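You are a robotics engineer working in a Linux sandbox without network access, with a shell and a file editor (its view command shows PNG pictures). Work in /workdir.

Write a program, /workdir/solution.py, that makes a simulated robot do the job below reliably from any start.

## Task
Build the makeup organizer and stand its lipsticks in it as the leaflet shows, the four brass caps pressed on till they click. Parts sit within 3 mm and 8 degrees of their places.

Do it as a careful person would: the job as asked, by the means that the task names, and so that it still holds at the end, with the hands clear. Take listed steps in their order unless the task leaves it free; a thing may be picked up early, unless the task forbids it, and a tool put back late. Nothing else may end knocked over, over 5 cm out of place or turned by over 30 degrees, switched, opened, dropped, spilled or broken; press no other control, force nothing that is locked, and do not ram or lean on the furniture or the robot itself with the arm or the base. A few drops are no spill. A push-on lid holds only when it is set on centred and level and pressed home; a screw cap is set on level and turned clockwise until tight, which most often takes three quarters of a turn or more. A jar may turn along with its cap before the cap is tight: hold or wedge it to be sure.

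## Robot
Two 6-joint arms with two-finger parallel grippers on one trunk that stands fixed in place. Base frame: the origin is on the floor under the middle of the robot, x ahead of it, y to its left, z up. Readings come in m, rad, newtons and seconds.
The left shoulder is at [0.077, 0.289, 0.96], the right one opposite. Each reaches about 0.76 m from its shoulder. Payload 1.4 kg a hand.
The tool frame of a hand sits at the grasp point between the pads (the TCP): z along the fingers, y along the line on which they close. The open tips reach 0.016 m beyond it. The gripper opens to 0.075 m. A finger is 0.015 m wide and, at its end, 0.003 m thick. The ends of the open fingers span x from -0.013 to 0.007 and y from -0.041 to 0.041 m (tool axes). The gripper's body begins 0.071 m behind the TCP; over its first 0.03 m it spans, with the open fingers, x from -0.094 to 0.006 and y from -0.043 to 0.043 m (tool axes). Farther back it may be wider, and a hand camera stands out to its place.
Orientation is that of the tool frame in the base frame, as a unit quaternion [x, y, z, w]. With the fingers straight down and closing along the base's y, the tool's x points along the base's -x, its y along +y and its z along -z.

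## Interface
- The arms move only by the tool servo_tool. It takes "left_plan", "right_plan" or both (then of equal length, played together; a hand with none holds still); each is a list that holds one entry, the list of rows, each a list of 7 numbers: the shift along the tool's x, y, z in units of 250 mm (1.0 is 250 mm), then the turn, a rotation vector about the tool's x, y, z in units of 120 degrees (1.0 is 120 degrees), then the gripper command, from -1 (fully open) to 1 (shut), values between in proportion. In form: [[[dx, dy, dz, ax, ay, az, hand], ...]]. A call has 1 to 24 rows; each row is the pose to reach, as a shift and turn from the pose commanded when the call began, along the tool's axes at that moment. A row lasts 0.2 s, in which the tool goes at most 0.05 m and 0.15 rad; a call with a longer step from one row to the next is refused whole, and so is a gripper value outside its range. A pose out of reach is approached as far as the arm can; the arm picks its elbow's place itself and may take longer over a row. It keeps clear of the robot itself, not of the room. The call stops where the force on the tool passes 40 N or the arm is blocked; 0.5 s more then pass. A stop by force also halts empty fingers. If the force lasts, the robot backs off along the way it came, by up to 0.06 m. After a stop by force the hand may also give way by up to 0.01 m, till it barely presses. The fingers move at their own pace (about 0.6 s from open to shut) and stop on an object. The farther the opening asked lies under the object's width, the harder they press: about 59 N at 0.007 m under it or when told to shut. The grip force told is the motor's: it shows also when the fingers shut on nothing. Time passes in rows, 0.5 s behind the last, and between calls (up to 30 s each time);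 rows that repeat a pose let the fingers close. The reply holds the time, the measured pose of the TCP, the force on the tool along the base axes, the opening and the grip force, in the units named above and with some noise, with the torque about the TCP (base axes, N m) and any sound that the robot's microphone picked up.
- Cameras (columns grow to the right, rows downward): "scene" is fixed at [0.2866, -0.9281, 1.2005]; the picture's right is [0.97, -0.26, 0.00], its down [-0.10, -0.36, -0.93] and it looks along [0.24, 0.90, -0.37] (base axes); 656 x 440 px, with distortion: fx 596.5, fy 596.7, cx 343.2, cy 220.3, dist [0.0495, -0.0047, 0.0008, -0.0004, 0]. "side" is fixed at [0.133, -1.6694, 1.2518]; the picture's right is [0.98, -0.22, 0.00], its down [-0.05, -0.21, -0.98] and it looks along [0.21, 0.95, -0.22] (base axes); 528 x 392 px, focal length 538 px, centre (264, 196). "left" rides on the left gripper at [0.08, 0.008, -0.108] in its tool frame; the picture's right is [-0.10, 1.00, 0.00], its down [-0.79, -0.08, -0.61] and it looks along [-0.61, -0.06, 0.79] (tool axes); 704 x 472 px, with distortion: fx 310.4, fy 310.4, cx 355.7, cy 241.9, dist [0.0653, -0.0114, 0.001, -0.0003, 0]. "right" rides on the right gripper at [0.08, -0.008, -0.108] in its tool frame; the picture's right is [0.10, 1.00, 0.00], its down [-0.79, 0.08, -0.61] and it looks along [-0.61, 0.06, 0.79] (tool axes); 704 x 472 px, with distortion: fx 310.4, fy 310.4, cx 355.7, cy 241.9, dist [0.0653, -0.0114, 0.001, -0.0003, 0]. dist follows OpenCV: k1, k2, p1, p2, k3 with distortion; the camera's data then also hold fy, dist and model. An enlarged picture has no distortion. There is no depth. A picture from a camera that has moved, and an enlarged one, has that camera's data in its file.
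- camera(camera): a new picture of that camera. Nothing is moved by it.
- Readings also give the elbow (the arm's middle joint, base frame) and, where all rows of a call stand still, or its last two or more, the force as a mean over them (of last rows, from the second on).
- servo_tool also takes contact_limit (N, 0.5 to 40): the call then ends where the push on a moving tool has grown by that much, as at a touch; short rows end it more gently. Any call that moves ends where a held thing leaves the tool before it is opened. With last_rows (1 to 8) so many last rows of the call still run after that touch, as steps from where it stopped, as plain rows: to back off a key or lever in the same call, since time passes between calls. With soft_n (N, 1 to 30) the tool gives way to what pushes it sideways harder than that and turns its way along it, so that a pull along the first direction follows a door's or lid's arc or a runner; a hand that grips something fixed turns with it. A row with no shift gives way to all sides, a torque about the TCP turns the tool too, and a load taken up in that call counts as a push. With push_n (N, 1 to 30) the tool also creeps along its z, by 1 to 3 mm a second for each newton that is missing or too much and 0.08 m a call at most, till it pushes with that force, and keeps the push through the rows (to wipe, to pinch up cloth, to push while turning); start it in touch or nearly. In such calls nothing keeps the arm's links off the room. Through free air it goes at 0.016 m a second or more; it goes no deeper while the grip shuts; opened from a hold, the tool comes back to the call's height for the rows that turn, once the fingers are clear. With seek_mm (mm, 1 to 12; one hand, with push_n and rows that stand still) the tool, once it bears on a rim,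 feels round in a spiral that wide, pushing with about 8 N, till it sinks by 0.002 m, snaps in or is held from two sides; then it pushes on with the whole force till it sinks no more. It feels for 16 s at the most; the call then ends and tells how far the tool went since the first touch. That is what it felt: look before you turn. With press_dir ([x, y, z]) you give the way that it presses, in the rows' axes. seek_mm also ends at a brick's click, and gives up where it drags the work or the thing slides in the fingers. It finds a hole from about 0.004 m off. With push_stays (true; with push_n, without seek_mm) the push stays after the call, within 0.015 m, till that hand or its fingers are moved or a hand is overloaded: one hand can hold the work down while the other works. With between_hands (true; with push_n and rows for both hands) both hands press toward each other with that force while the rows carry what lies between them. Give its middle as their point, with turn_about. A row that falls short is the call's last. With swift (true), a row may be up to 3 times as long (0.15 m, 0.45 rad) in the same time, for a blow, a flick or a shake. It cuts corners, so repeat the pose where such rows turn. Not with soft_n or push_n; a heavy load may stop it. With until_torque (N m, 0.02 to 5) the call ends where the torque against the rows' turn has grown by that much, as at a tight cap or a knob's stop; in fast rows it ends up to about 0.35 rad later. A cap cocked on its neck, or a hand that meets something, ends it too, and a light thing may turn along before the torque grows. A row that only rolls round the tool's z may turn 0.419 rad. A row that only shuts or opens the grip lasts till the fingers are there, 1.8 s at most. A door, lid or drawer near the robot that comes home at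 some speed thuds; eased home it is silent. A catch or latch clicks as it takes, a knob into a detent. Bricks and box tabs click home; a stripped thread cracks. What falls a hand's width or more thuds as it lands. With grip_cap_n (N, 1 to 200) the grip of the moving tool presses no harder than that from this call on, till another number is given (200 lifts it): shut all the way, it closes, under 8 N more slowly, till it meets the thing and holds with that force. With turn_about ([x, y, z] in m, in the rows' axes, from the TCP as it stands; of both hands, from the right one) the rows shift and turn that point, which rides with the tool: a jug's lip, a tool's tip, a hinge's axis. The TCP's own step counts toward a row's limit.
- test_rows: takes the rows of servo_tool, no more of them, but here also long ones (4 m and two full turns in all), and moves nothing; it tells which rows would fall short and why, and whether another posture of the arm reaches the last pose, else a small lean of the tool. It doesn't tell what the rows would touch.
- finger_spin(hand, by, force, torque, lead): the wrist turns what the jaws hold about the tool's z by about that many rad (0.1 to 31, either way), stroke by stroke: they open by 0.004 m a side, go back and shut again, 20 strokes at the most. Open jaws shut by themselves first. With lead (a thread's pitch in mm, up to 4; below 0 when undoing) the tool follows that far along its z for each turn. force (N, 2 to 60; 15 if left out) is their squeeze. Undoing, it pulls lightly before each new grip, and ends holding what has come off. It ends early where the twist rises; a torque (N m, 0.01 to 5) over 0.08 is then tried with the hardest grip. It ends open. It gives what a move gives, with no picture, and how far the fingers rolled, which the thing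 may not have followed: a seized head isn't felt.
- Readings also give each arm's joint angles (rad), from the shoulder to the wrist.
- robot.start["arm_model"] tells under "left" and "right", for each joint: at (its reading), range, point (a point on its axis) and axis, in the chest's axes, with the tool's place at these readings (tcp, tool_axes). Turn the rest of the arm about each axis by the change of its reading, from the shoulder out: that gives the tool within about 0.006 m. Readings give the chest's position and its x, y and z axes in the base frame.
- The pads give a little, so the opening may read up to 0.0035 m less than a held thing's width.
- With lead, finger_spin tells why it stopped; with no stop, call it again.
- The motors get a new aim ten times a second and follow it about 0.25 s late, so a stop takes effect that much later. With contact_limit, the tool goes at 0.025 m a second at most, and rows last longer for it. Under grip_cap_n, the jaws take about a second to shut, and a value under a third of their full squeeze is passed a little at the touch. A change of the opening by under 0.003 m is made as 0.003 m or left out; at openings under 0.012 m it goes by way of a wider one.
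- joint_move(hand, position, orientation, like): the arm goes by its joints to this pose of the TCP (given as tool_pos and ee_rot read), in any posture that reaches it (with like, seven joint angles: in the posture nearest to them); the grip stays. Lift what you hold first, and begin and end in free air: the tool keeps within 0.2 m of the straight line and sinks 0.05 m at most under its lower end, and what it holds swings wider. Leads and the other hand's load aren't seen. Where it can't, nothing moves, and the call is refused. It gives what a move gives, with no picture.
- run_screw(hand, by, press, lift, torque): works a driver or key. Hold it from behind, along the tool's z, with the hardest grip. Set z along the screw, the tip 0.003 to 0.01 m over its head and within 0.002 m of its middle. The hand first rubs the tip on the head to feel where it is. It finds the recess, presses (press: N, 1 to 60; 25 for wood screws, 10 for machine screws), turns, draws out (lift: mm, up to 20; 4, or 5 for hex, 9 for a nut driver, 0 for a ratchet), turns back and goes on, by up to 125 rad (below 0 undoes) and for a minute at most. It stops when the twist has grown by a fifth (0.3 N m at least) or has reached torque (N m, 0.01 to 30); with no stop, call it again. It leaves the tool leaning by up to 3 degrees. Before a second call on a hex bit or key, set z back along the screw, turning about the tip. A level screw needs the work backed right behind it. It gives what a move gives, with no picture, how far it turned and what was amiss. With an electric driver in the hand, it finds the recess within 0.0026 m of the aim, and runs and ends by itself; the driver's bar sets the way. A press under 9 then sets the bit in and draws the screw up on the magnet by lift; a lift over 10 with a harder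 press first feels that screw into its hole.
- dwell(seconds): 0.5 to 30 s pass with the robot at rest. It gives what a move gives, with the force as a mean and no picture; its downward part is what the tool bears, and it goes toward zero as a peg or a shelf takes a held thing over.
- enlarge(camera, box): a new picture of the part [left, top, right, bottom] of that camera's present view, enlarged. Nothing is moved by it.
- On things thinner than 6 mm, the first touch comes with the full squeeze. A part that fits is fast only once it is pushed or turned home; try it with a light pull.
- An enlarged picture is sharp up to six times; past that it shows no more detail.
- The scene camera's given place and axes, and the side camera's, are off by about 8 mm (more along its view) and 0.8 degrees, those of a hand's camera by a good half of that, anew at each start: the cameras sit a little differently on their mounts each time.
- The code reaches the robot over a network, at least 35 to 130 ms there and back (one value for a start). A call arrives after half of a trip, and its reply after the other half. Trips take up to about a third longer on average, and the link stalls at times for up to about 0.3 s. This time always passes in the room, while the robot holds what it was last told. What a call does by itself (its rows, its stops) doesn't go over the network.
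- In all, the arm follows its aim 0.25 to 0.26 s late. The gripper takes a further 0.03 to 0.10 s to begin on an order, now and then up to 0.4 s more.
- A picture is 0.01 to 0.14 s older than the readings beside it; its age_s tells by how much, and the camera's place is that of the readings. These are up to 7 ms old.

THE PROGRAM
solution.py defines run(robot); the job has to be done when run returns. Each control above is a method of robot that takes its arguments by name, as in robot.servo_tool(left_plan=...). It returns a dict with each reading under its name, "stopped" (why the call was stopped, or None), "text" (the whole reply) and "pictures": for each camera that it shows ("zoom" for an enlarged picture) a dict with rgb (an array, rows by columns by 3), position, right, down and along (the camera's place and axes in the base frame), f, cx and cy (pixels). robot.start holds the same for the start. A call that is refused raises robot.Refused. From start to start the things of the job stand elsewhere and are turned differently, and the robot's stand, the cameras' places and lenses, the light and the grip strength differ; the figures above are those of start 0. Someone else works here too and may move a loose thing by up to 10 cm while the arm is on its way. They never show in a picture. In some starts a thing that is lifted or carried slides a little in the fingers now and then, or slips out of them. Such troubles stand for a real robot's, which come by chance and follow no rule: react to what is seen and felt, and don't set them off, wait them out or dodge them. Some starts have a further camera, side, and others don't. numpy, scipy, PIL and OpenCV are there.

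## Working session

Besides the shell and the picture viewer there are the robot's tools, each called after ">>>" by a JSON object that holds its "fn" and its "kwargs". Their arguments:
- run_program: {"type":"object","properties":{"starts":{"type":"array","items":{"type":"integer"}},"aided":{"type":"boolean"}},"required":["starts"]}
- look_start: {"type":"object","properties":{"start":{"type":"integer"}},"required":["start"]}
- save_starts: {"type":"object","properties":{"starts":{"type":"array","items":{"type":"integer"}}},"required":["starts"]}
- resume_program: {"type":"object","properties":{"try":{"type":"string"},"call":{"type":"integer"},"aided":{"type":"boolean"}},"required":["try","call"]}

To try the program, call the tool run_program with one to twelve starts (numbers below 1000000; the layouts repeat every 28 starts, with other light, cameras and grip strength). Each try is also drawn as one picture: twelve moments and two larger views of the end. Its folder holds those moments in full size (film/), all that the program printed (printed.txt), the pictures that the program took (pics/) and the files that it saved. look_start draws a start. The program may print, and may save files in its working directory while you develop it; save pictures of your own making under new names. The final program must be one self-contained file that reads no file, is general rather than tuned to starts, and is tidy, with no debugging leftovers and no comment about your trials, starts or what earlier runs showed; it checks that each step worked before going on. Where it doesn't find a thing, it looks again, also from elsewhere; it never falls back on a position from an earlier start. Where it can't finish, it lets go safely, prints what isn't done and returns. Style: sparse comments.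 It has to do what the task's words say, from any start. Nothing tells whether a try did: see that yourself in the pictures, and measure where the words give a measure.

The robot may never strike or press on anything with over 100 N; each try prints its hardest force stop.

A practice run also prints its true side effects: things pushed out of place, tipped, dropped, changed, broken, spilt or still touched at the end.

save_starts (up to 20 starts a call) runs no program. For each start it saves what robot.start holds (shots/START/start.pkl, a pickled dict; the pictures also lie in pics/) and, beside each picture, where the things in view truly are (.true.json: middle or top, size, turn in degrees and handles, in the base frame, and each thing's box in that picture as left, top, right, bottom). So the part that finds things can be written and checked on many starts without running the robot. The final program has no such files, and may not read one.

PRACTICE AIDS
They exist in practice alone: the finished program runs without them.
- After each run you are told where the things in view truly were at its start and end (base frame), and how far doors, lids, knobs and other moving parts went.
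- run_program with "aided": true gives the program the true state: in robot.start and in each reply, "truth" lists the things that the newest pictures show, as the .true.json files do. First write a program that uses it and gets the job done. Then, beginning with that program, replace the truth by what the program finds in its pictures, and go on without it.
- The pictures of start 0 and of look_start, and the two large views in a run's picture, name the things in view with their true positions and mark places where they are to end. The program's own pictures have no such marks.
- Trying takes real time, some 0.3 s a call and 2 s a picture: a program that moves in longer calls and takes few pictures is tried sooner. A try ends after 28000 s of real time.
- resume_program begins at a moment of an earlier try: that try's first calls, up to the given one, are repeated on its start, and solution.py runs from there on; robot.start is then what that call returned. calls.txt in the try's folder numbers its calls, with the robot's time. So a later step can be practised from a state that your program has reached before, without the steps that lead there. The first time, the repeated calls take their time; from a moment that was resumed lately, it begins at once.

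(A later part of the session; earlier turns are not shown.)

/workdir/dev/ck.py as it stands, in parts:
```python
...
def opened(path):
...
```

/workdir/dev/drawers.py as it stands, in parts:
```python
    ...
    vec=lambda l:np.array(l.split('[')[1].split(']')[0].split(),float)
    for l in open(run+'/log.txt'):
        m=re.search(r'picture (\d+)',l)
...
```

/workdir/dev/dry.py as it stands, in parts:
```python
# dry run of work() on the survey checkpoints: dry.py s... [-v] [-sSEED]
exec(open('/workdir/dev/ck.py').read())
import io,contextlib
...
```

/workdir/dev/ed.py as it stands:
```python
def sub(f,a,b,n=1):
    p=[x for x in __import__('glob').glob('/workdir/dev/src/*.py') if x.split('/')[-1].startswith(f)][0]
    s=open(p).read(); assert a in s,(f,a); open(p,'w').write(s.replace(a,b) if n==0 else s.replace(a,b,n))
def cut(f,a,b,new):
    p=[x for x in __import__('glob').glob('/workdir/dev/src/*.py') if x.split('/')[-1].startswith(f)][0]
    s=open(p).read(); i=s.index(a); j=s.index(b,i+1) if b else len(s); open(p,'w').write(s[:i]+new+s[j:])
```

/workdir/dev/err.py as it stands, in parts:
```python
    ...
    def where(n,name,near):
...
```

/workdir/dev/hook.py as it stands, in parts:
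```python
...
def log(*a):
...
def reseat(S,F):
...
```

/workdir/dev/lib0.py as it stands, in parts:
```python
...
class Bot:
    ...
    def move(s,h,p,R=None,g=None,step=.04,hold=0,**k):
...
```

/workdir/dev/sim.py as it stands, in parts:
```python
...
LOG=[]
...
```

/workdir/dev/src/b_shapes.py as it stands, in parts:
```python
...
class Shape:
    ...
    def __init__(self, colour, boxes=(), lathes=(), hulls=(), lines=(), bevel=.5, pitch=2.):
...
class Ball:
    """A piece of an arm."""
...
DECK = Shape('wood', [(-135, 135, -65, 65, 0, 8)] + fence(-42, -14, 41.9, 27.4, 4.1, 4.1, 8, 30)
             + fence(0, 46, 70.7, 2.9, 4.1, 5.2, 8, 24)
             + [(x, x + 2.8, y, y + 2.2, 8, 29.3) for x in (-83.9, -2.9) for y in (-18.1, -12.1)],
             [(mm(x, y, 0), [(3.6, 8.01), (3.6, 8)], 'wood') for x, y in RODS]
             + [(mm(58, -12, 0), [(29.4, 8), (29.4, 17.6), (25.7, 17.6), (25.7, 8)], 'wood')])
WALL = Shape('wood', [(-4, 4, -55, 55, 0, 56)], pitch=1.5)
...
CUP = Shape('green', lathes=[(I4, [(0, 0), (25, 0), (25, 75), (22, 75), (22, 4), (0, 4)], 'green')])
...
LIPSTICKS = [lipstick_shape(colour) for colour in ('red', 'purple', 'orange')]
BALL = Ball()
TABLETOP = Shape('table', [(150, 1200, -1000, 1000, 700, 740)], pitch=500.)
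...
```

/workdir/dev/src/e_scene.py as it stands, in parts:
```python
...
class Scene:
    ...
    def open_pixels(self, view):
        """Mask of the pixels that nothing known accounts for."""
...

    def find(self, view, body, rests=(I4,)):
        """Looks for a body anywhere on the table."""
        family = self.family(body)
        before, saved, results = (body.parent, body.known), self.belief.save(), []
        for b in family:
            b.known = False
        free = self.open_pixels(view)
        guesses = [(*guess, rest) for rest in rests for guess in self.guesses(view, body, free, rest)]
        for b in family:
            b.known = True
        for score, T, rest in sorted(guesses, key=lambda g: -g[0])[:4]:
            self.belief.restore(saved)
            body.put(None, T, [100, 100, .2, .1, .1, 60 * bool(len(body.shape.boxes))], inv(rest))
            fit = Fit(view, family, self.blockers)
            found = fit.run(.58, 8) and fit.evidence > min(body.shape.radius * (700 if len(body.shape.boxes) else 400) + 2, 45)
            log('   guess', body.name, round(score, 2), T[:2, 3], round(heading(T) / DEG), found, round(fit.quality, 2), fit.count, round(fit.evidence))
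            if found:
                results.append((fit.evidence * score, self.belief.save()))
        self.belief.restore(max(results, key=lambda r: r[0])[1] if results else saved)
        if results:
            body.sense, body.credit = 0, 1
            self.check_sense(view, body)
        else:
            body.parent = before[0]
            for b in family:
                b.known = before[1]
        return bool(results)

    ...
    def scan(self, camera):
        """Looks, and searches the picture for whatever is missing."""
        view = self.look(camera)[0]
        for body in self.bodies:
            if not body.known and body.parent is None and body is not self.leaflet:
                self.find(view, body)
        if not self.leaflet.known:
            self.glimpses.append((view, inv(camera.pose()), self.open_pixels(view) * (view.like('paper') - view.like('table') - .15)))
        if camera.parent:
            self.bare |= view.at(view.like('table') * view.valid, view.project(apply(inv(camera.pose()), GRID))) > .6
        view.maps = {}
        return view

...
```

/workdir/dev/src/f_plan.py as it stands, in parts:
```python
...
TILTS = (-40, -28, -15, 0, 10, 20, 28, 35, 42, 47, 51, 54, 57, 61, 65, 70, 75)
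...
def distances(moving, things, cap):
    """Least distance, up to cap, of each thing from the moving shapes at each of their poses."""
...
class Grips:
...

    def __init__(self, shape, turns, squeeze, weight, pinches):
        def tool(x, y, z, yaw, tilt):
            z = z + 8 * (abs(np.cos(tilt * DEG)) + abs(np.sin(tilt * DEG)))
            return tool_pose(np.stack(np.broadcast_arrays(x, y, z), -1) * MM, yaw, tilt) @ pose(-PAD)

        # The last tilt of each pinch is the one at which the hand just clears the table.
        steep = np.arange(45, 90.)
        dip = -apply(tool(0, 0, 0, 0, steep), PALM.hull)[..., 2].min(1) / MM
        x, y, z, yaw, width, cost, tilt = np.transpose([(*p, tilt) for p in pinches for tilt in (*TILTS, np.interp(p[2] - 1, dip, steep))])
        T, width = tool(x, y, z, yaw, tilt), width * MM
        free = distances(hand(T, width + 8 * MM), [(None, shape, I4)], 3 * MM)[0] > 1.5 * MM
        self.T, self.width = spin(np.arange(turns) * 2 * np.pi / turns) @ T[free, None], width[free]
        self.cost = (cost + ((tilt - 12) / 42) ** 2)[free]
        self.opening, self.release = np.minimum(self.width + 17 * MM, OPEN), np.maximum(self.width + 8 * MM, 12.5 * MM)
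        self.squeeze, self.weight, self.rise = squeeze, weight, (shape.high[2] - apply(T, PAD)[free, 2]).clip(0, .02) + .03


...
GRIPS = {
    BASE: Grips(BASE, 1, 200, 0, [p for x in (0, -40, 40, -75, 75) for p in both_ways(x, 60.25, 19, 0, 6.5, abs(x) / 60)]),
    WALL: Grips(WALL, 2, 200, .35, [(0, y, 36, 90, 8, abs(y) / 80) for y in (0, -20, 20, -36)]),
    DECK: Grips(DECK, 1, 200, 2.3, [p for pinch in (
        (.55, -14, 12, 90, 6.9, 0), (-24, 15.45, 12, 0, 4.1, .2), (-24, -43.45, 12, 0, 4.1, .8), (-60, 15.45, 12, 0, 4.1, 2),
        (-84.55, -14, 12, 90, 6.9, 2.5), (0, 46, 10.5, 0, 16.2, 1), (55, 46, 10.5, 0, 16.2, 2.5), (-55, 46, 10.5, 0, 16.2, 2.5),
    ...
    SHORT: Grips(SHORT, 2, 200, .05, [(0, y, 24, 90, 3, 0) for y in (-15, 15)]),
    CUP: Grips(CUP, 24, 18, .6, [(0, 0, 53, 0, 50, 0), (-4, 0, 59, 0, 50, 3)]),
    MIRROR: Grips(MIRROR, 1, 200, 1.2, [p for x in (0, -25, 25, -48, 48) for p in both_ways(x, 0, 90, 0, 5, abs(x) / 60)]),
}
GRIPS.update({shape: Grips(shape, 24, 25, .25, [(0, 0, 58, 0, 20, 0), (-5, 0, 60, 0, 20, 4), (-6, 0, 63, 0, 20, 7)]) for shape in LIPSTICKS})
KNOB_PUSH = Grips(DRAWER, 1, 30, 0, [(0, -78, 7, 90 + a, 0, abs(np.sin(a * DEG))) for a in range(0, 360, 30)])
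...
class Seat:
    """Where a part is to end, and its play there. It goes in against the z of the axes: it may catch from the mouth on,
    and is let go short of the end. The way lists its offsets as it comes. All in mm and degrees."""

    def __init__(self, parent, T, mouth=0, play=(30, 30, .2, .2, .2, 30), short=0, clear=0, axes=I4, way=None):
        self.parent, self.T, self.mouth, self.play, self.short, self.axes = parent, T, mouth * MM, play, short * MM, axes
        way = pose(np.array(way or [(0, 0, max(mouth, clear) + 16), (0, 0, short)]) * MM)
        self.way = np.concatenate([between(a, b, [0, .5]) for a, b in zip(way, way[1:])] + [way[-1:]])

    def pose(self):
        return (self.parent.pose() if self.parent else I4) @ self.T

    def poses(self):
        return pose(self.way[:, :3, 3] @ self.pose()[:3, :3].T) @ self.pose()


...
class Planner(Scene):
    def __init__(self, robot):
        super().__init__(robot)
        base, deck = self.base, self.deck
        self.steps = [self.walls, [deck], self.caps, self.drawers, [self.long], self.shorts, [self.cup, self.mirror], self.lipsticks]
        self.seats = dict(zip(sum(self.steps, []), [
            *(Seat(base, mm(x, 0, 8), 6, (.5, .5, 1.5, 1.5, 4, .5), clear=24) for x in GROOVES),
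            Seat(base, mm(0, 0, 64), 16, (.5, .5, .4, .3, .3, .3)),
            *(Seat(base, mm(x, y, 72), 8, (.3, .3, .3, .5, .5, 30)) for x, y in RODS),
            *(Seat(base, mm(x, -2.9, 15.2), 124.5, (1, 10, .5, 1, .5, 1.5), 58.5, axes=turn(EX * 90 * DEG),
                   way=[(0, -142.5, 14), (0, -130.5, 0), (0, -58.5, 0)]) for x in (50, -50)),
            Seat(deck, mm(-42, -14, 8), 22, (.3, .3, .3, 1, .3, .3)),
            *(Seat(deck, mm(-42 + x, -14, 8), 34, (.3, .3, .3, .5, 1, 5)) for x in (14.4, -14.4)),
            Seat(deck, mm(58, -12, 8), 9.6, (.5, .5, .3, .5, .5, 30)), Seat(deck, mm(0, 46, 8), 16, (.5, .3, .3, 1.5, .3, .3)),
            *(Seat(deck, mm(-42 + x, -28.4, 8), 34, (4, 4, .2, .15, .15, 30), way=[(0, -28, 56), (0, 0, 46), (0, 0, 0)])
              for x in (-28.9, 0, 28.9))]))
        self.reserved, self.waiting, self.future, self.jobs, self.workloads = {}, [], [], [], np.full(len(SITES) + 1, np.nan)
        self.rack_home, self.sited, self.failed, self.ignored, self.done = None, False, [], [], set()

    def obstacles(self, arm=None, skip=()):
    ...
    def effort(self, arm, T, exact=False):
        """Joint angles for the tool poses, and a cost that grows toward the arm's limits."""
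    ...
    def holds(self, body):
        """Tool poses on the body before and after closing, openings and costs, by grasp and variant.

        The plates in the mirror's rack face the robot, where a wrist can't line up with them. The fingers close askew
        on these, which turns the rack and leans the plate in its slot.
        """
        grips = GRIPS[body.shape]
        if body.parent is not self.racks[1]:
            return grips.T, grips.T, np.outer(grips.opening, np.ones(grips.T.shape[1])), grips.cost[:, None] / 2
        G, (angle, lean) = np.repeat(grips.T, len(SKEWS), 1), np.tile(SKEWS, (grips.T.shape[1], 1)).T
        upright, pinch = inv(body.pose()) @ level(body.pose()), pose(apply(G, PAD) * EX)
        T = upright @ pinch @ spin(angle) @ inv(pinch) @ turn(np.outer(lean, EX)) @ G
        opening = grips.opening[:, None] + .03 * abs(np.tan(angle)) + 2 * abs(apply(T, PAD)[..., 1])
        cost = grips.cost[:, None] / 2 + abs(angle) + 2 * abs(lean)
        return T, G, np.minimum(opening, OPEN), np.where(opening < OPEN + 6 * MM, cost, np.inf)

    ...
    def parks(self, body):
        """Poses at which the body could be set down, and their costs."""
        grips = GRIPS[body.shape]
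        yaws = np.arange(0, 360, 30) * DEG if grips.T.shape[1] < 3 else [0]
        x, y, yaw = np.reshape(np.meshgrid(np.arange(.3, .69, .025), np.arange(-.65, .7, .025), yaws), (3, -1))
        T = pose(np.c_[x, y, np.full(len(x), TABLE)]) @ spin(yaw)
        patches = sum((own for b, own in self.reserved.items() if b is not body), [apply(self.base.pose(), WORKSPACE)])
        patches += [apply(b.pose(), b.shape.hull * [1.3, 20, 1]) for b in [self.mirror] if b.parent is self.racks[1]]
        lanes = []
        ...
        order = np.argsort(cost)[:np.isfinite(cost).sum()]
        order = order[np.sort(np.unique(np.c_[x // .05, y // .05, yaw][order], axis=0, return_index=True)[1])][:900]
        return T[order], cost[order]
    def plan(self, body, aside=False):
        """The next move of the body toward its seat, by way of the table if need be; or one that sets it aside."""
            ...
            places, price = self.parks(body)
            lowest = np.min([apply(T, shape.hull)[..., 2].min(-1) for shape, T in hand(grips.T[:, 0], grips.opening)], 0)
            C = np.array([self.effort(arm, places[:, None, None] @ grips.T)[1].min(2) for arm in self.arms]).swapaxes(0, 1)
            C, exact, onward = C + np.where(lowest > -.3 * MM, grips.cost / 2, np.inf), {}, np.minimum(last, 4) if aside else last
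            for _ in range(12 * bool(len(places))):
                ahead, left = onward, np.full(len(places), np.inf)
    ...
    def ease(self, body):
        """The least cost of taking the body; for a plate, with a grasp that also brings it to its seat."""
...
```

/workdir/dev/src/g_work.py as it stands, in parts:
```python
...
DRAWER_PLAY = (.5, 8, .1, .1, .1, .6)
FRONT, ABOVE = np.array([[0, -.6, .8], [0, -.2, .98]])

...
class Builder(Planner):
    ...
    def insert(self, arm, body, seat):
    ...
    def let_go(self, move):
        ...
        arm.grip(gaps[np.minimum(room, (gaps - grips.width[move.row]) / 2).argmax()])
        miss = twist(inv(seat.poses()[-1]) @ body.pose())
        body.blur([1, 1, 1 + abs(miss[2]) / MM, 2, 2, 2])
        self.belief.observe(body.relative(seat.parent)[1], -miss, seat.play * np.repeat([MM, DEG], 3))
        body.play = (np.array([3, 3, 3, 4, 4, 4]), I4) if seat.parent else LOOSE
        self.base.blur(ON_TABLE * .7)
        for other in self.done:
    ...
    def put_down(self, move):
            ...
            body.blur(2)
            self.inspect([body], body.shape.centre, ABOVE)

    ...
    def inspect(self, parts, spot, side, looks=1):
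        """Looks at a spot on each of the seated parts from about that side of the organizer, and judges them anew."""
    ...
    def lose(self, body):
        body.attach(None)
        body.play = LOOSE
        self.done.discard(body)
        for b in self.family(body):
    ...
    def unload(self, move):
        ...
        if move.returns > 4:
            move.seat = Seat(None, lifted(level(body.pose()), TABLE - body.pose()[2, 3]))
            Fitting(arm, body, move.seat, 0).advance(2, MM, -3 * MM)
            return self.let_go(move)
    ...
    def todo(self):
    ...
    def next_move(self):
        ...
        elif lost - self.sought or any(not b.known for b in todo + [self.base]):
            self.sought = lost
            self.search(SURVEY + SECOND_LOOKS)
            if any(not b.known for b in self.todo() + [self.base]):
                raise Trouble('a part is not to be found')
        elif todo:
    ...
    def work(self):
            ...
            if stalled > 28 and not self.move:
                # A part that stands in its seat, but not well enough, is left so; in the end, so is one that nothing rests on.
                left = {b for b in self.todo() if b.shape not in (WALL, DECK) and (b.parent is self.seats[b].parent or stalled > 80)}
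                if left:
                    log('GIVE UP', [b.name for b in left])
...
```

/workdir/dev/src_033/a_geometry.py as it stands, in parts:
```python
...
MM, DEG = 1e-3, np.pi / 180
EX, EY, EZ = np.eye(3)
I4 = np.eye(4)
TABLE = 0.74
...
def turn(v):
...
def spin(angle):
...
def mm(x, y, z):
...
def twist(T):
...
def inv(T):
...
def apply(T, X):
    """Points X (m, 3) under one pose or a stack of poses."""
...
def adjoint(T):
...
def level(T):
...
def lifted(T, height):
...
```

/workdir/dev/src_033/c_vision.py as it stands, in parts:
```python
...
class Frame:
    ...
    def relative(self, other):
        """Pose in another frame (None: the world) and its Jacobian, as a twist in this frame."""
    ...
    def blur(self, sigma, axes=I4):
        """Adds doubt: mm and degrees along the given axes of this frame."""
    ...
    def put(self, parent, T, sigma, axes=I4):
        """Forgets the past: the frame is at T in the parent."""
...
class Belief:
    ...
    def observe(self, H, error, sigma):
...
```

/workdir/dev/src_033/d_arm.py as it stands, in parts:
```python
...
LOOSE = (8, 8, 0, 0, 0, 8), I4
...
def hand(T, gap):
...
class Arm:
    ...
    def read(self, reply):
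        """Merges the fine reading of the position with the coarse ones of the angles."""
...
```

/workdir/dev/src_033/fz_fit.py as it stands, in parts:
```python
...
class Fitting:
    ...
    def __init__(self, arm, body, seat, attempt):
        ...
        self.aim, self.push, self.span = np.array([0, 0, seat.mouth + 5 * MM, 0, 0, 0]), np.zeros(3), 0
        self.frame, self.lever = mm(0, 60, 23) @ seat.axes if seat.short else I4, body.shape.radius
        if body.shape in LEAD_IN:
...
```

```bash
cd /workdir; cat > /tmp/e.py <<'EOF'
import sys; sys.path.insert(0,'dev')
from ed import *
sub('g_',"""                # A part that stands in its seat, but not well enough, is left so; in the end, so is one that nothing rests on.
                left = {b for b in self.todo() if b.shape not in (WALL, DECK) and (b.parent is self.seats[b].parent or stalled > 80)}
""","""                # The rest goes on without a part that is lost, that can't be moved or that stands in its seat badly.
                spare = [b for b in self.todo() if b.shape not in (WALL, DECK)]
                left = {b for b in spare if b.parent is self.seats[b].parent or not b.known} or set(spare[:stalled > 80])
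""")
sub('g_',"self.inspect([body], body.shape.centre, ABOVE)","self.inspect([body], body.shape.centre, ASLANT)")
sub('g_',"FRONT, ABOVE = np.array([[0, -.6, .8], [0, -.2, .98]])","FRONT, ABOVE, ASLANT = np.array([[0, -.6, .8], [0, -.2, .98], [.4, -.45, .8]])")
EOF
python /tmp/e.py; sed -n 1,140p dev/src/d_arm.py; cat dev/sim.py
```

```text
# ---------------------------------------------------------------- the arms

LOW = np.array([-2.583, -1.536, .035, -1.536, .035, -2.059])
HIGH = np.array([3.019, 2.059, 3.054, 1.536, 3.107, 2.059])
ZERO = np.array([0, 0, 90, 90, 90, 0]) * DEG
UPPER_ARM, FOREARM, FOREARM_BEND = .264, np.hypot(.245, .06), np.arctan2(.06, .245)
STIFFNESS = np.array([80, 80, 80, 10, 10, 10])
FRICTION = np.array([6, 13.8, 8.8, 5.4, 7, 6]) * MM
BACKLASH = np.array([2.1, .6, 0, 0, .7, .6]) * MM
FINGERS_DOWN = np.diag([-1., 1, -1, 1])
STRETCHED, ELBOW = .67, np.array([0, -.49, 1, -.51, 0, 0])
OPEN = .075
LOOSE = (8, 8, 0, 0, 0, 8), I4


def tool_pose(p, yaw, tilt):
    """Fingers down, then tilted toward the direction yaw (degrees)."""
    return pose(p) @ spin(np.multiply(yaw, DEG)) @ turn(np.multiply.outer(tilt, -EY * DEG)) @ FINGERS_DOWN


def between(A, B, shares):
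    d = twist(inv(A) @ B)
    return A @ pose(np.outer(shares, d[:3])) @ turn(np.outer(shares, d[3:]))


def hand(T, gap):
    return [(FINGERS[k], T @ pose(np.multiply.outer(gap * k / 2, EY))) for k in (1, -1)] + [(PALM, T)]


def picture_pose(picture):
    u, _, vt = np.linalg.svd(np.column_stack([picture[k] for k in ('right', 'down', 'along')]))
    return pose(picture['position'], u @ vt)


class Camera(Frame):
    def __init__(self, belief, parent, T, sigma, name, picture):
        super().__init__(belief, parent, T, sigma)
        self.name, self.plain, self.samples, self.table_colour = name, View(picture, self), [], np.array([95., 115, 140])


class Body(Frame):
    def __init__(self, belief, name, shape, parent=None, T=I4):
        super().__init__(belief, parent, T)
        self.name, self.shape, self.known = name, shape, False
        self.sense, self.credit, self.play = 0, 0, LOOSE


class Arm:
    """Kinematics with the estimated errors, and moves that allow for the joints' friction and softness."""

    def __init__(self, scene, name):
        self.scene, self.name, self.side = scene, name, 1 if name == 'left' else -1
        belief, start, s = scene.belief, scene.robot.start, self.side
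        self.axes = np.array([[0, 0, -s], EY, EY, EY, [s, 0, 0], [0, 0, s]], float)
        self.nominal = np.array([mm(60, 300 * s, 960), mm(20, 0, 0), mm(0, 0, 264), mm(245, 0, 60), mm(0, 0, -74), I4,
                                 mm(-44, 0, -166.3) @ FINGERS_DOWN])
        self.shoulder, self.links = self.nominal[0, :3, 3], []
        for T, axis, shift, lean, offset in zip(self.nominal, [*self.axes, EZ], ((12, 8, 5), 3, 4, 4, 3, 3, 4),
                                                (.8, .3, .4, .4, .4, .4, .4), (.8, .8, .8, 2.4, 2.4, 2.4, 0)):
            self.links.append(Frame(belief, self.links[-1] if self.links else None, T,
                                    np.r_[np.broadcast_to(shift, 3), np.hypot(lean, offset * axis)]))
        self.tool = self.links[-1]
        model = start['arm_model'][name]
        chest = pose(start['chest position'], np.transpose(start['chest axes']))
        mount = inv(chest @ pose(model['tcp'], np.transpose(model['tool_axes']))) @ picture_pose(start['pictures'][name])
        self.mount = pose(mount[:3, 3], Rotation.from_matrix(mount[:3, :3]).as_matrix())
        self.camera = Camera(belief, self.tool, self.mount, [3.5, 3.5, 7, .5, .5, .5], name, start['pictures'][name])
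        self.fingers, self.aligned = Body(belief, 'fingers', FINGER_EDGES, self.tool), 0
        self.fingers.blur([.4, .4, .4, 1, 1, 1])
        self.reading, self.slack, self.way, self.bias = None, np.zeros(6), np.zeros(6), np.zeros(6)
        self.command, self.lost, self.squeeze, self.opening = None, True, 200, OPEN
        self.held, self.weight, self.sag = None, 0., np.zeros(6)
        self.read(start)

    def chain(self, q, links=None):
        """Poses after each joint, and of the tool."""
        links = [link.local for link in self.links] if links is None else links
        joints, poses = turn((q - ZERO)[..., None] * self.axes), [I4]
        for j in range(6):
            poses.append(poses[-1] @ links[j] @ joints[..., j, :, :])
        return poses[1:] + [poses[-1] @ links[6]]

    def ideal_ik(self, T):
        x, z = T[..., :3, 0], T[..., :3, 2]
        wrist = T[..., :3, 3] - .1663 * z - .044 * x - self.shoulder
        bearing = np.arctan2(wrist[..., 1], wrist[..., 0])
        out = unit(wrist * [1, 1, 0])
        across = out[..., [1, 0, 2]] * [-1, 1, 1]
        pitch = np.arctan2((z * out).sum(-1), -z[..., 2])
        u = (wrist * out).sum(-1) - .02 - .074 * np.sin(pitch)
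        v = wrist[..., 2] + .074 * np.cos(pitch)
        span = np.hypot(u, v)
        d = span.clip(.05, .5145)
        q2 = np.arctan2(u, v) - np.arccos((d * d + UPPER_ARM ** 2 - FOREARM ** 2) / (2 * d * UPPER_ARM))
        q3 = np.arccos((d * d - UPPER_ARM ** 2 - FOREARM ** 2) / (2 * UPPER_ARM * FOREARM)) + FOREARM_BEND
        n = out * np.cos(pitch)[..., None] + EZ * np.sin(pitch)[..., None]
        roll = np.arctan2((np.cross(n, x) * z).sum(-1), -(n * x).sum(-1))
        swing = np.arcsin((z * across).sum(-1).clip(-1, 1))
        q = np.stack([-self.side * bearing, q2, q3, np.pi - pitch - q2 - q3, np.pi / 2 + self.side * swing,
                      self.side * roll], -1)
        limits = np.minimum(q - LOW, HIGH - q) - [0, .05, .05, .05, .3, .05]
        return q, np.minimum(limits.min(-1), np.minimum(6 * (.505 - span), 3 * (span - .19)))

    def solve(self, T, rounds=4):
        """Joint angles that truly bring the tool to T, and the room left to the limits (negative: out of reach)."""
        q, room = self.ideal_ik(self.nominal[0] @ inv(self.links[0].local) @ T)
        for _ in range(rounds):
            q, room = self.ideal_ik(self.chain(q, self.nominal)[6] @ inv(self.chain(q)[6]) @ T)
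        return q, room

    def motion(self, q, point, links=None):
        """How each joint moves a point of the tool and turns the tool: (..., 6 joints, 6)."""
        P = self.chain(q, links)
        axes = np.stack([T[..., :3, :3] @ axis for T, axis in zip(P, self.axes)], -2)
        levers = np.stack([apply(P[6], point) - T[..., :3, 3] for T in P[:6]], -2)
        return np.concatenate([np.cross(axes, levers), axes], -1)

    def read(self, reply):
        """Merges the fine reading of the position with the coarse ones of the angles."""
        q = np.array(reply[self.name + '_joint angles'])[[0, 1, 3, 4, 5, 6]]
        T, trust = self.chain(q, self.nominal)[6], np.repeat([12, 1], 3)
        turned = Rotation.from_quat(reply[self.name + '_ee_rot']) * Rotation.from_matrix(T[:3, :3].T)
        error = np.r_[reply[self.name + '_tool_pos'] - T[:3, 3], turned.as_rotvec()] * trust
        J = self.motion(q, np.zeros(3), self.nominal) * trust
        self.note(q + np.linalg.solve(J @ J.T + np.eye(6), J @ error))
        self.gap = reply[self.name + '_finger_gap']

    def note(self, reading):
        change = reading - (reading if self.reading is None else self.reading)
        self.slack = np.clip(self.slack + change, -BACKLASH, BACKLASH)
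        self.reading, self.q = reading, reading - self.slack
        for link, axis, angle, moved in zip(self.links, self.axes, self.q - ZERO, abs(change)):
            link.joint = turn(axis * angle)
            link.blur(np.r_[0, 0, 0, axis * np.sqrt(.07 ** 2 * moved + .03 ** 2 * min(moved / .01, 1))])
        self.tool.blur(np.repeat([.8, .1], 3) * np.sqrt(np.linalg.norm(change)))

    def balls(self, q):
        """Centres of the balls that enclose the arm."""
        P = self.chain(q)
        p = [T[..., :3, 3] for T in P]
# kinematic dry run of the whole job: perfect arms, perfect sight
exec(open('/workdir/dev/fake.py').read())
import time
ns['log']=lambda *a: LOG.append(' '.join(map(str,a)))
LOG=[]
def play(a,path,*x,**k): a.reading=a.q=np.array(path)[-1]; [setattr(l,'joint',turn(ax*t)) for l,ax,t in zip(a.links,a.axes,a.q-ZERO)]; a.gap=a.opening if not a.held else a.gap; a.scene.sounds+='snap'; return {}
def grip(a,o,s=None): a.opening=o; a.gap=o or a.scene.width; return {a.name+'_grasp_force':0}
Arm.play=play; Arm.grip=grip; Arm.relax=lambda a:None; Arm.take_command=lambda a:None
Scene.look=lambda S,c,p=None:(setattr(S,"seen",S.bodies),S.bodies); Scene.gone=lambda *a:False
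Builder.search=lambda *a:None
_p=Builder.pinch
def pinch(S,m): S.width=m.grips.width[m.row]; _p(S,m)
Builder.pinch=pinch
_l=Builder.let_go
def let_go(S,m):
    _l(S,m); m.body.put(m.seat.parent,m.seat.T@m.seat.way[-1],0)
Builder.let_go=let_go
Fitting.run=lambda f:f.arm.play([f.arm.solve(f.tool(np.array([0,0,f.seat.short,0,0,0])))[0]])=={}
def dry(S,verbose=False):
    del LOG[:]; t=time.time(); S.rack_home=S.racks[1].pose(); R0=S.racks[1].pose(); err=''
    for a in S.arms: a.lost=False; play(a,[a.solve(station(a,*HOMES[0]))[0]])
    for n in range(60):
        todo=[b for st in S.steps for b in st if b.known and b not in S.done]
        if not todo: break
        st=[st for st in S.steps if todo[0] in st][0]
        try: S.advance([b for b in todo if b in st])
        except Trouble as e: err=str(e); break
    else: err='endless'
    a0=S.astray(S.racks[1].pose()); S.rack_before=S.racks[1].pose()
    while not err and S.astray(S.racks[1].pose())>.88 and S.tries[S.racks[1]]<NUDGES: S.nudge_rack()
    LOG.append('rack home %.2f -> %.2f in %d'%(a0,S.astray(S.racks[1].pose()),S.tries[S.racks[1]]))
    L=[l for l in LOG if l.startswith(("plan","site","push ","rack"))]
    if verbose: print('\n'.join(L))
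    B=S.base.pose(); d=inv(R0)@S.racks[1].pose()
    worst=max([(float(l.split('cost ')[1].split()[0])+float(l.split('cost ')[1].split()[1]),l[5:14]) for l in L if l.startswith('plan') and l.endswith('seat []')] or [(0,'')])
    return '%-34s moves %d parks %d drags %d base %.2f %.2f %d rack %d mm %d deg worst %.1f %s  %.0fs'%(err or 'ok',n,sum('park' in l and l.endswith('[]') for l in L),sum(l.startswith('dragged') for l in LOG),*B[:2,3],heading(B)/DEG,np.linalg.norm(apply(d,EX*.02)-EX*.02)/MM,heading(d)/DEG,*worst,time.time()-t)
from collections import Counter
def why(S):
    todo=[b for st in S.steps for b in st if b.known and b not in S.done]
    for b in [b for st in S.steps if todo[0] in st for b in st if b in todo]:
        for a in S.arms:
            if a.held: print('   holding',a.name,a.tool.pose()[:3,3]); continue
            for seat in (None,S.seats[b]):
                c,w=S.assess(a,b,seat); print('   ',b.name,b.pose()[:2,3] if not seat else 'seat',a.name,'min %.1f'%c.min(),'n',len(w),dict(Counter(getattr(t,'name',t) for v in w.values() for t in set(v))))
if __name__=='__main__':
    for s in [int(a) for a in sys.argv[1:] if a[0]!='-']:
        S=scene(s); S.leaflet.put(None,pose([max(.76,S.base.pose()[0,3]+.17),S.base.pose()[1,3],.745])@spin(-np.pi/2)@LEANING,0); S.leaflet.known=True
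        r=dry(S,'-v' in sys.argv); print(s,r,flush=True)
        if r[:2]!='ok': print('\n'.join([l for l in LOG if l.startswith('site')][-2:])); why(S)
```

```bash
cd /workdir; cat > /tmp/ly.py <<'EOF'
exec(open('/workdir/dev/ck.py').read())
import re
rng=np.random.default_rng(1); tot=ok=0
for s in sys.argv[1:]:
    run=f'/workdir/runs/033_start{s}'; L=open(run+'/log.txt').read()
    m=[x for x in re.finditer(r'CHECKPOINT (\d+) [^\n]*\n(?:(?!CHECKPOINT)[^\n]*\n){0,3}plan cup [^\n]*seat \[\]',L)]
    if not m: print(s,'none'); continue
    S,F=opened(f'{run}/ck{int(m[0][1])+1}.pkl'); reseat(S,F); S.waiting=[];S.future=[];S.ignored=[]
    p0=S.cup.pose()[:3,3].copy(); out=[]
    for k in range(8):
        while True:
            p=p0+np.r_[rng.normal(size=2)*.05,0]; yaw=rng.uniform(-np.pi,np.pi); p[2]=TABLE
            T=pose(p)@spin(yaw)@mm(0,37.5,25)@turn(EX*90*DEG)
            if distances([(CUP,T[None])],S.obstacles(None,[S.cup])[:-1],.01).min()>.002: break
        S.cup.put(None,T,0); del LOG[:]; t=time.time()
        try: mv=S.plan(S.cup); r=LOG[-1][5:]; ok+=1
        except Trouble: r='NO %.1f'%S.ease(S.cup)
        tot+=1
        print(s,np.round(p[:2],2),'open->%4.0f'%(np.arctan2(T[1,2],T[0,2])/DEG),r[:100])
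print(ok,tot)
EOF
python /tmp/ly.py 150 154 155 156 161 2>&1 | tail -50
```

```text
150 [ 0.59 -0.55] open-> 142 cup right row 0 tilt 40 skew 0 0 cost 1.0 1.0 2.0 seat []
150 [ 0.51 -0.55] open->-118 cup right row 12 tilt 57 skew 0 0 cost 3.8 0.8 4.6 seat ['purple lipstick']
150 [ 0.55 -0.57] open-> -72 NO inf
150 [ 0.59 -0.59] open-> -76 NO inf
150 [ 0.54 -0.6 ] open->-161 cup right row 0 tilt 40 skew 0 0 cost 1.6 1.0 2.6 seat []
150 [ 0.61 -0.59] open->-125 cup right row 33 tilt 70 skew 0 0 cost 3.5 2.8 6.3 seat []
150 [ 0.54 -0.61] open->   0 NO inf
150 [ 0.56 -0.53] open->  83 cup right row 12 tilt 57 skew 0 0 cost 1.1 0.8 1.8 seat []
154 [ 0.56 -0.43] open-> -75 cup right row 34 tilt 75 skew 0 0 cost 3.9 3.0 6.9 seat []
154 [ 0.67 -0.33] open->  79 NO inf
154 [ 0.69 -0.23] open-> -46 NO inf
154 [ 0.68 -0.24] open->  60 NO inf
154 [ 0.73 -0.36] open->-105 NO inf
154 [ 0.7  -0.33] open->  37 NO inf
154 [ 0.66 -0.34] open->  32 NO inf
154 [ 0.69 -0.33] open->   1 NO inf
155 [ 0.72 -0.31] open-> -24 NO inf
155 [ 0.76 -0.38] open->  19 NO inf
155 [ 0.72 -0.3 ] open->  38 NO inf
155 [ 0.79 -0.34] open->-100 NO inf
155 [ 0.73 -0.34] open-> -38 NO inf
155 [ 0.72 -0.33] open->  20 NO inf
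155 [ 0.73 -0.38] open-> -58 NO inf
155 [ 0.75 -0.3 ] open->  61 NO inf
156 [ 0.31 -0.31] open-> -32 cup right row 10 tilt 51 skew 0 0 cost 1.1 0.6 1.7 seat []
156 [ 0.43 -0.29] open-> 166 cup right row 0 tilt 40 skew 0 0 cost 3.1 1.0 4.1 seat []
156 [ 0.33 -0.26] open->  27 cup right row 16 tilt 75 skew 0 0 cost 1.9 1.4 3.3 seat []
156 [ 0.36 -0.3 ] open->-156 NO inf
156 [ 0.41 -0.26] open->-127 cup right row 9 tilt 47 skew 0 0 cost 1.5 0.5 2.1 seat []
156 [ 0.38 -0.31] open->-118 cup right row 10 tilt 51 skew 0 0 cost 0.8 0.6 1.4 seat []
156 [ 0.28 -0.31] open->-133 NO inf
156 [ 0.32 -0.28] open->-115 cup right row 9 tilt 47 skew 0 0 cost 1.3 0.5 1.8 seat []
161 [ 0.74 -0.53] open->  22 NO inf
161 [ 0.76 -0.5 ] open-> 161 cup right row 18 tilt 40 skew 0 0 cost 9.3 2.6 11.9 seat []
161 [ 0.62 -0.43] open->-178 cup right row 0 tilt 40 skew 0 0 cost 1.0 1.1 2.1 seat []
161 [ 0.66 -0.51] open->   5 NO inf
161 [ 0.74 -0.52] open->-135 NO inf
161 [ 0.66 -0.5 ] open->-106 NO inf
161 [ 0.73 -0.44] open->  -8 NO inf
161 [ 0.57 -0.49] open->-138 cup right row 0 tilt 40 skew 0 0 cost 1.2 1.1 2.2 seat []
15 40
```

```bash
cd /workdir; cat > /tmp/e.py <<'EOF'
import sys; sys.path.insert(0,'dev')
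from ed import *
sub('b_',"BALL = Ball()","LYING = {shape: pose([0, shape.centre[2], shape.high[0]]) @ turn(EX * 90 * DEG) for shape in [CUP] + LIPSTICKS}\nBALL = Ball()")
sub('d_',"self.sense, self.credit, self.play = 0, 0, LOOSE","self.sense, self.credit, self.play, self.rests = 0, 0, (LOOSE, I4), [I4]")
sub('d_',"LOOSE = (8, 8, 0, 0, 0, 8), I4","LOOSE = (8, 8, 0, 0, 0, 8)")
sub('e_','''    def find(self, view, body, rests=(I4,)):
        """Looks for a body anywhere on the table."""''','''    def find(self, view, body, rest=I4):
        """Looks for a body anywhere on the table, standing or in the given pose of rest."""''')
sub('e_','''        free = self.open_pixels(view)
        guesses = [(*guess, rest) for rest in rests for guess in self.guesses(view, body, free, rest)]
''','''        guesses = self.guesses(view, body, self.open_pixels(view), rest)
''')
sub('e_',"for score, T, rest in sorted(guesses, key=lambda g: -g[0])[:4]:","for score, T in guesses[:4]:")
sub('e_',"60 * bool(len(body.shape.boxes))], inv(rest))","60 * (rest is not I4 or len(body.shape.boxes) > 0)], inv(rest))")
sub('e_',"            body.sense, body.credit = 0, 1\n","            body.sense, body.credit, body.play = 0, 1, (LOOSE, inv(rest))\n")
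sub('e_',"""            if not body.known and body.parent is None and body is not self.leaflet:
                self.find(view, body)
""","""            for rest in body.rests:
                if not body.known and body.parent is None and body is not self.leaflet:
                    self.find(view, body, rest)
""")
sub('g_',"""        body.play = LOOSE
        self.done.discard(body)""","""        body.rests = [I4, LYING[body.shape]] if body.shape in LYING else [I4]
        self.done.discard(body)""")
sub('g_',"""            self.sought = lost
""","""            self.sought = lost
            for body in lost:
                self.lose(body)
""")
# seats on the table have upright axes
sub('f_','''    and is let go short of the end. The way lists its offsets as it comes. All in mm and degrees."""''','''    and is let go short of the end. The way lists its offsets as it comes, in its own frame. All in mm and degrees."""''')
sub('f_',"""        self.parent, self.T, self.mouth, self.play, self.short, self.axes = parent, T, mouth * MM, play, short * MM, axes
        way = pose(np.array(way or [(0, 0, max(mouth, clear) + 16), (0, 0, short)]) * MM)
""","""        self.parent, self.T, self.mouth, self.play, self.short = parent, T, mouth * MM, play, short * MM
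        self.axes = axes if parent else pose(R=T[:3, :3].T)
        way = pose(np.array(way or np.outer([max(mouth, clear) + 16, short], self.axes[:3, 2])) * MM)
""")
sub('f_',"124.5, (1, 10, .5, 1, .5, 1.5), 58.5","124.5, (1, .5, 10, 1, 1.5, .5), 58.5")
sub('fz',"mm(0, 60, 23) @ seat.axes if seat.short else I4, body","mm(0, 60, 23) @ seat.axes if seat.short else seat.axes, body")
sub('g_',"""        miss = twist(inv(seat.poses()[-1]) @ body.pose())
        body.blur([1, 1, 1 + abs(miss[2]) / MM, 2, 2, 2])
        self.belief.observe(body.relative(seat.parent)[1], -miss, seat.play * np.repeat([MM, DEG], 3))
        body.play = (np.array([3, 3, 3, 4, 4, 4]), I4) if seat.parent else LOOSE
""","""        miss = twist(inv(seat.poses()[-1] @ seat.axes) @ body.pose() @ seat.axes)
        body.blur([1, 1, 1 + abs(miss[2]) / MM, 2, 2, 2], seat.axes)
        H = adjoint(inv(seat.axes)) @ body.relative(seat.parent)[1]
        self.belief.observe(H, -miss, seat.play * np.repeat([MM, DEG], 3))
        body.play = np.array([3, 3, 3, 4, 4, 4] if seat.parent else LOOSE), seat.axes
""")
sub('g_',"""            move.seat = Seat(None, lifted(level(body.pose()), TABLE - body.pose()[2, 3]))
""","""            T = level(body.pose()) if body.pose()[2, 2] > .7 else body.pose()
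            move.seat = Seat(None, lifted(T, TABLE - apply(T, body.shape.hull)[:, 2].min()))
""")
# parks
sub('f_',"""        grips = GRIPS[body.shape]
        yaws = np.arange(0, 360, 30) * DEG if grips.T.shape[1] < 3 else [0]
        x, y, yaw = np.reshape(np.meshgrid(np.arange(.3, .69, .025), np.arange(-.65, .7, .025), yaws), (3, -1))
        T = pose(np.c_[x, y, np.full(len(x), TABLE)]) @ spin(yaw)
""","""        rests = spin(np.arange(0, 360, 30) * DEG)
        if GRIPS[body.shape].T.shape[1] > 2:
            rests = np.concatenate([[I4], rests @ LYING[body.shape]]) if body.pose()[2, 2] < .5 else rests[:1]
        x, y, kind = np.reshape(np.meshgrid(np.arange(.3, .69, .025), np.arange(-.65, .7, .025), range(len(rests))), (3, -1))
        T = pose(np.c_[x, y, np.full(len(x), TABLE)]) @ rests[kind.astype(int)]
""")
sub('f_',"np.c_[x // .05, y // .05, yaw][order]","np.c_[x // .05, y // .05, kind][order]")
sub('f_',"""            lowest = np.min([apply(T, shape.hull)[..., 2].min(-1) for shape, T in hand(grips.T[:, 0], grips.opening)], 0)
            C = np.array([self.effort(arm, places[:, None, None] @ grips.T)[1].min(2) for arm in self.arms]).swapaxes(0, 1)
            C, exact, onward = C + np.where(lowest > -.3 * MM, grips.cost / 2, np.inf), {}, np.minimum(last, 4) if aside else last
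""","""            hands = hand(np.array([I4, LYING.get(body.shape, I4)])[:, None, None] @ grips.T, grips.opening[:, None])
            lowest = np.min([apply(T, shape.hull)[..., 2].min(-1) for shape, T in hands], 0)
            hold = np.where(lowest > -.3 * MM, grips.cost[:, None] / 2, np.inf)[1 * (places[:, 2, 2] < .5)]
            C = np.stack([(self.effort(arm, places[:, None, None] @ grips.T)[1] + hold).min(2) for arm in self.arms], 1)
            exact, onward = {}, np.minimum(last, 4) if aside else last
""")
sub('f_',"def __init__(self, shape, turns, squeeze, weight, pinches):","def __init__(self, shape, turns, squeeze, weight, pinches, tilts=TILTS):")
sub('f_',"for tilt in (*TILTS, np.interp","for tilt in (*tilts, np.interp")
sub('f_',"(cost + ((tilt - 12) / 42) ** 2)[free]","(cost + np.minimum((tilt - 12) / 42, 1.8) ** 2)[free]")
sub('f_',"[(0, 0, 53, 0, 50, 0), (-4, 0, 59, 0, 50, 3)]),","[(0, 0, 53, 0, 50, 0), (-4, 0, 59, 0, 50, 3)], TILTS + LYING_TILTS),")
sub('f_',"(-6, 0, 63, 0, 20, 7)]) for shape in LIPSTICKS})","(-6, 0, 63, 0, 20, 7)], TILTS + LYING_TILTS)\n              for shape in LIPSTICKS})")
sub('f_',"SKEWS = ","LYING_TILTS = (-130, -110, -90, -70, -55, 90, 110, 125, 140)\nSKEWS = ")
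EOF
python /tmp/e.py; grep -n "LOOSE" dev/src/*.py; python /tmp/ly.py 150 154 155 156 161 2>&1 | tail -50
```

```text
dev/src/d_arm.py:13:LOOSE = (8, 8, 0, 0, 0, 8)
dev/src/d_arm.py:45:        self.sense, self.credit, self.play, self.rests = 0, 0, (LOOSE, I4), [I4]
dev/src/e_scene.py:159:            body.sense, body.credit, body.play = 0, 1, (LOOSE, inv(rest))
dev/src/g_work.py:269:        body.play = np.array([3, 3, 3, 4, 4, 4] if seat.parent else LOOSE), seat.axes
150 [ 0.59 -0.55] open-> 142 cup right row 0 tilt 40 skew 0 0 cost 1.0 1.0 2.0 seat []
150 [ 0.51 -0.55] open->-118 cup right row 12 tilt 57 skew 0 0 cost 3.8 0.8 4.6 seat ['purple lipstick']
150 [ 0.55 -0.57] open-> -72 cup right row 25 tilt 140 skew 0 0 cost 1.9 2.0 7.8 park [ 0.41 -0.53] 150 []
150 [ 0.59 -0.59] open-> -76 cup right row 25 tilt 140 skew 0 0 cost 2.1 2.0 8.1 park [ 0.41 -0.53] 150 []
150 [ 0.54 -0.6 ] open->-161 cup right row 0 tilt 40 skew 0 0 cost 1.6 1.0 2.6 seat []
150 [ 0.61 -0.59] open->-125 cup right row 42 tilt 70 skew 0 0 cost 3.5 2.8 6.3 seat []
150 [ 0.54 -0.61] open->   0 cup right row 25 tilt 140 skew 0 0 cost 4.3 2.0 10.2 park [ 0.41 -0.53] 150 ['purple lipstick']
150 [ 0.56 -0.53] open->  83 cup right row 12 tilt 57 skew 0 0 cost 1.1 0.8 1.8 seat []
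154 [ 0.56 -0.43] open-> -75 cup right row 22 tilt 90 skew 0 0 cost 2.4 2.4 4.8 seat []
154 [ 0.67 -0.33] open->  79 NO inf
154 [ 0.69 -0.23] open-> -46 NO inf
154 [ 0.68 -0.24] open->  60 NO inf
154 [ 0.73 -0.36] open->-105 NO inf
154 [ 0.7  -0.33] open->  37 cup right row 25 tilt 140 skew -0 -0 cost 2.4 2.1 8.2 park [ 0.42 -0.49] -30 []
154 [ 0.66 -0.34] open->  32 cup right row 25 tilt 140 skew 0 0 cost 2.0 2.1 7.7 park [ 0.42 -0.49] -30 []
154 [ 0.69 -0.33] open->   1 NO inf
155 [ 0.72 -0.31] open-> -24 cup right row 52 tilt 140 skew 0 0 cost 5.2 3.8 12.9 park [0.43 0.21] -180 []
155 [ 0.76 -0.38] open->  19 NO inf
155 [ 0.72 -0.3 ] open->  38 NO inf
155 [ 0.79 -0.34] open->-100 NO inf
155 [ 0.73 -0.34] open-> -38 NO inf
155 [ 0.72 -0.33] open->  20 NO inf
155 [ 0.73 -0.38] open-> -58 NO inf
155 [ 0.75 -0.3 ] open->  61 NO inf
156 [ 0.31 -0.31] open-> -32 cup right row 10 tilt 51 skew 0 0 cost 1.1 0.6 1.7 seat []
156 [ 0.43 -0.29] open-> 166 cup right row 21 tilt 55 skew 0 0 cost 1.9 1.6 3.5 seat []
156 [ 0.33 -0.26] open->  27 cup right row 16 tilt 75 skew 0 0 cost 1.9 1.4 3.3 seat []
156 [ 0.36 -0.3 ] open->-156 cup right row 21 tilt 55 skew 0 0 cost 3.3 1.6 4.9 seat []
156 [ 0.41 -0.26] open->-127 cup right row 9 tilt 47 skew 0 0 cost 1.5 0.5 2.1 seat []
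156 [ 0.38 -0.31] open->-118 cup right row 10 tilt 51 skew 0 0 cost 0.8 0.6 1.4 seat []
156 [ 0.28 -0.31] open->-133 cup right row 19 tilt 90 skew 0 0 cost 3.7 3.2 10.3 park [ 0.42 -0.28] -150 []
156 [ 0.32 -0.28] open->-115 cup right row 9 tilt 47 skew 0 0 cost 1.3 0.5 1.8 seat []
161 [ 0.74 -0.53] open->  22 NO inf
161 [ 0.76 -0.5 ] open-> 161 cup right row 27 tilt 40 skew 0 0 cost 9.3 2.6 11.9 seat []
161 [ 0.62 -0.43] open->-178 cup right row 0 tilt 40 skew 0 0 cost 1.0 1.1 2.1 seat []
161 [ 0.66 -0.51] open->   5 cup right row 25 tilt 140 skew -0 -0 cost 2.2 1.9 8.0 park [ 0.34 -0.62] 120 []
161 [ 0.74 -0.52] open->-135 NO inf
161 [ 0.66 -0.5 ] open->-106 cup right row 49 tilt 90 skew 0 -0 cost 4.7 6.2 10.8 seat []
161 [ 0.73 -0.44] open->  -8 NO inf
161 [ 0.57 -0.49] open->-138 cup right row 0 tilt 40 skew 0 0 cost 1.2 1.1 2.2 seat []
25 40
```

```bash
cd /workdir; cat > /tmp/e.py <<'EOF'
import sys; sys.path.insert(0,'dev')
from ed import *
sub('f_',"def __init__(self, shape, turns, squeeze, weight, pinches, tilts=TILTS):","def __init__(self, shape, turns, squeeze, weight, pinches):")
sub('f_',"""        x, y, z, yaw, width, cost, tilt = np.transpose([(*p, tilt) for p in pinches for tilt in (*tilts, np.interp(p[2] - 1, dip, steep))])
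""","""        rows = [(*p, tilt) for p in pinches for tilt in (*TILTS, np.interp(p[2] - 1, dip, steep))]
        rows += [(0, 0, z, 0, pinches[0][4], 0, tilt) for z, tilt in LYING_HOLDS if shape in LYING]
        x, y, z, yaw, width, cost, tilt = np.transpose(rows)
""")
sub('f_',", TILTS + LYING_TILTS),","),")
sub('f_',", TILTS + LYING_TILTS)\n              for shape",") for shape")
sub('f_',"LYING_TILTS = (-130, -110, -90, -70, -55, 90, 110, 125, 140)","LYING_HOLDS = [(53, -55), (53, -70), (30, -90), (8, -110), (8, -130), (30, 90), (8, 110), (8, 125), (8, 138), (4, 148), (4, 155)]")
EOF
python /tmp/e.py;  python /tmp/ly.py 150 154 155 156 161 2>&1 | grep "NO\|^[0-9]* 40"; python dev/final.py 033 161 | tail -12; grep -n "CHECKPOINT\|TROUBLE\|plan cup" runs/033_start161/log.txt | sed -n '/plan cup/,$p' | head -12; ls runs/033_start161/ck6*
```

```text
154 [ 0.67 -0.33] open->  79 NO inf
154 [ 0.69 -0.23] open-> -46 NO inf
154 [ 0.68 -0.24] open->  60 NO inf
154 [ 0.73 -0.36] open->-105 NO inf
155 [ 0.72 -0.31] open-> -24 NO inf
155 [ 0.76 -0.38] open->  19 NO inf
155 [ 0.72 -0.3 ] open->  38 NO inf
155 [ 0.79 -0.34] open->-100 NO inf
155 [ 0.73 -0.34] open-> -38 NO inf
155 [ 0.72 -0.33] open->  20 NO inf
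155 [ 0.73 -0.38] open-> -58 NO inf
155 [ 0.75 -0.3 ] open->  61 NO inf
161 [ 0.74 -0.53] open->  22 NO inf
161 [ 0.74 -0.52] open->-135 NO inf
161 [ 0.66 -0.5 ] open->-106 NO inf
25 40
033_start161 drawer 0.8 1.1 777 y1 t0 | drawer 1.2 0.5 777 y0 t0 | short 0.9 -1.3 829 y0 t0 | wall -0.3 1.6 776 y0 t0
723:plan cup right row 11 tilt 54 skew 0 0 cost 1.0 0.7 1.7 seat []
734:TROUBLE the right arm was stopped: stopped in row 5 (right hand): the held thing left the tool; the commanded pose is now the measured one 
795:CHECKPOINT 691  cpu 138 rss 270
851:TROUBLE a part is not to be found 
906:TROUBLE a part is not to be found 
963:TROUBLE a part is not to be found 
1018:TROUBLE a part is not to be found 
1074:TROUBLE a part is not to be found 
1130:TROUBLE a part is not to be found 
runs/033_start161/ck624.pkl
runs/033_start161/ck692.pkl
```

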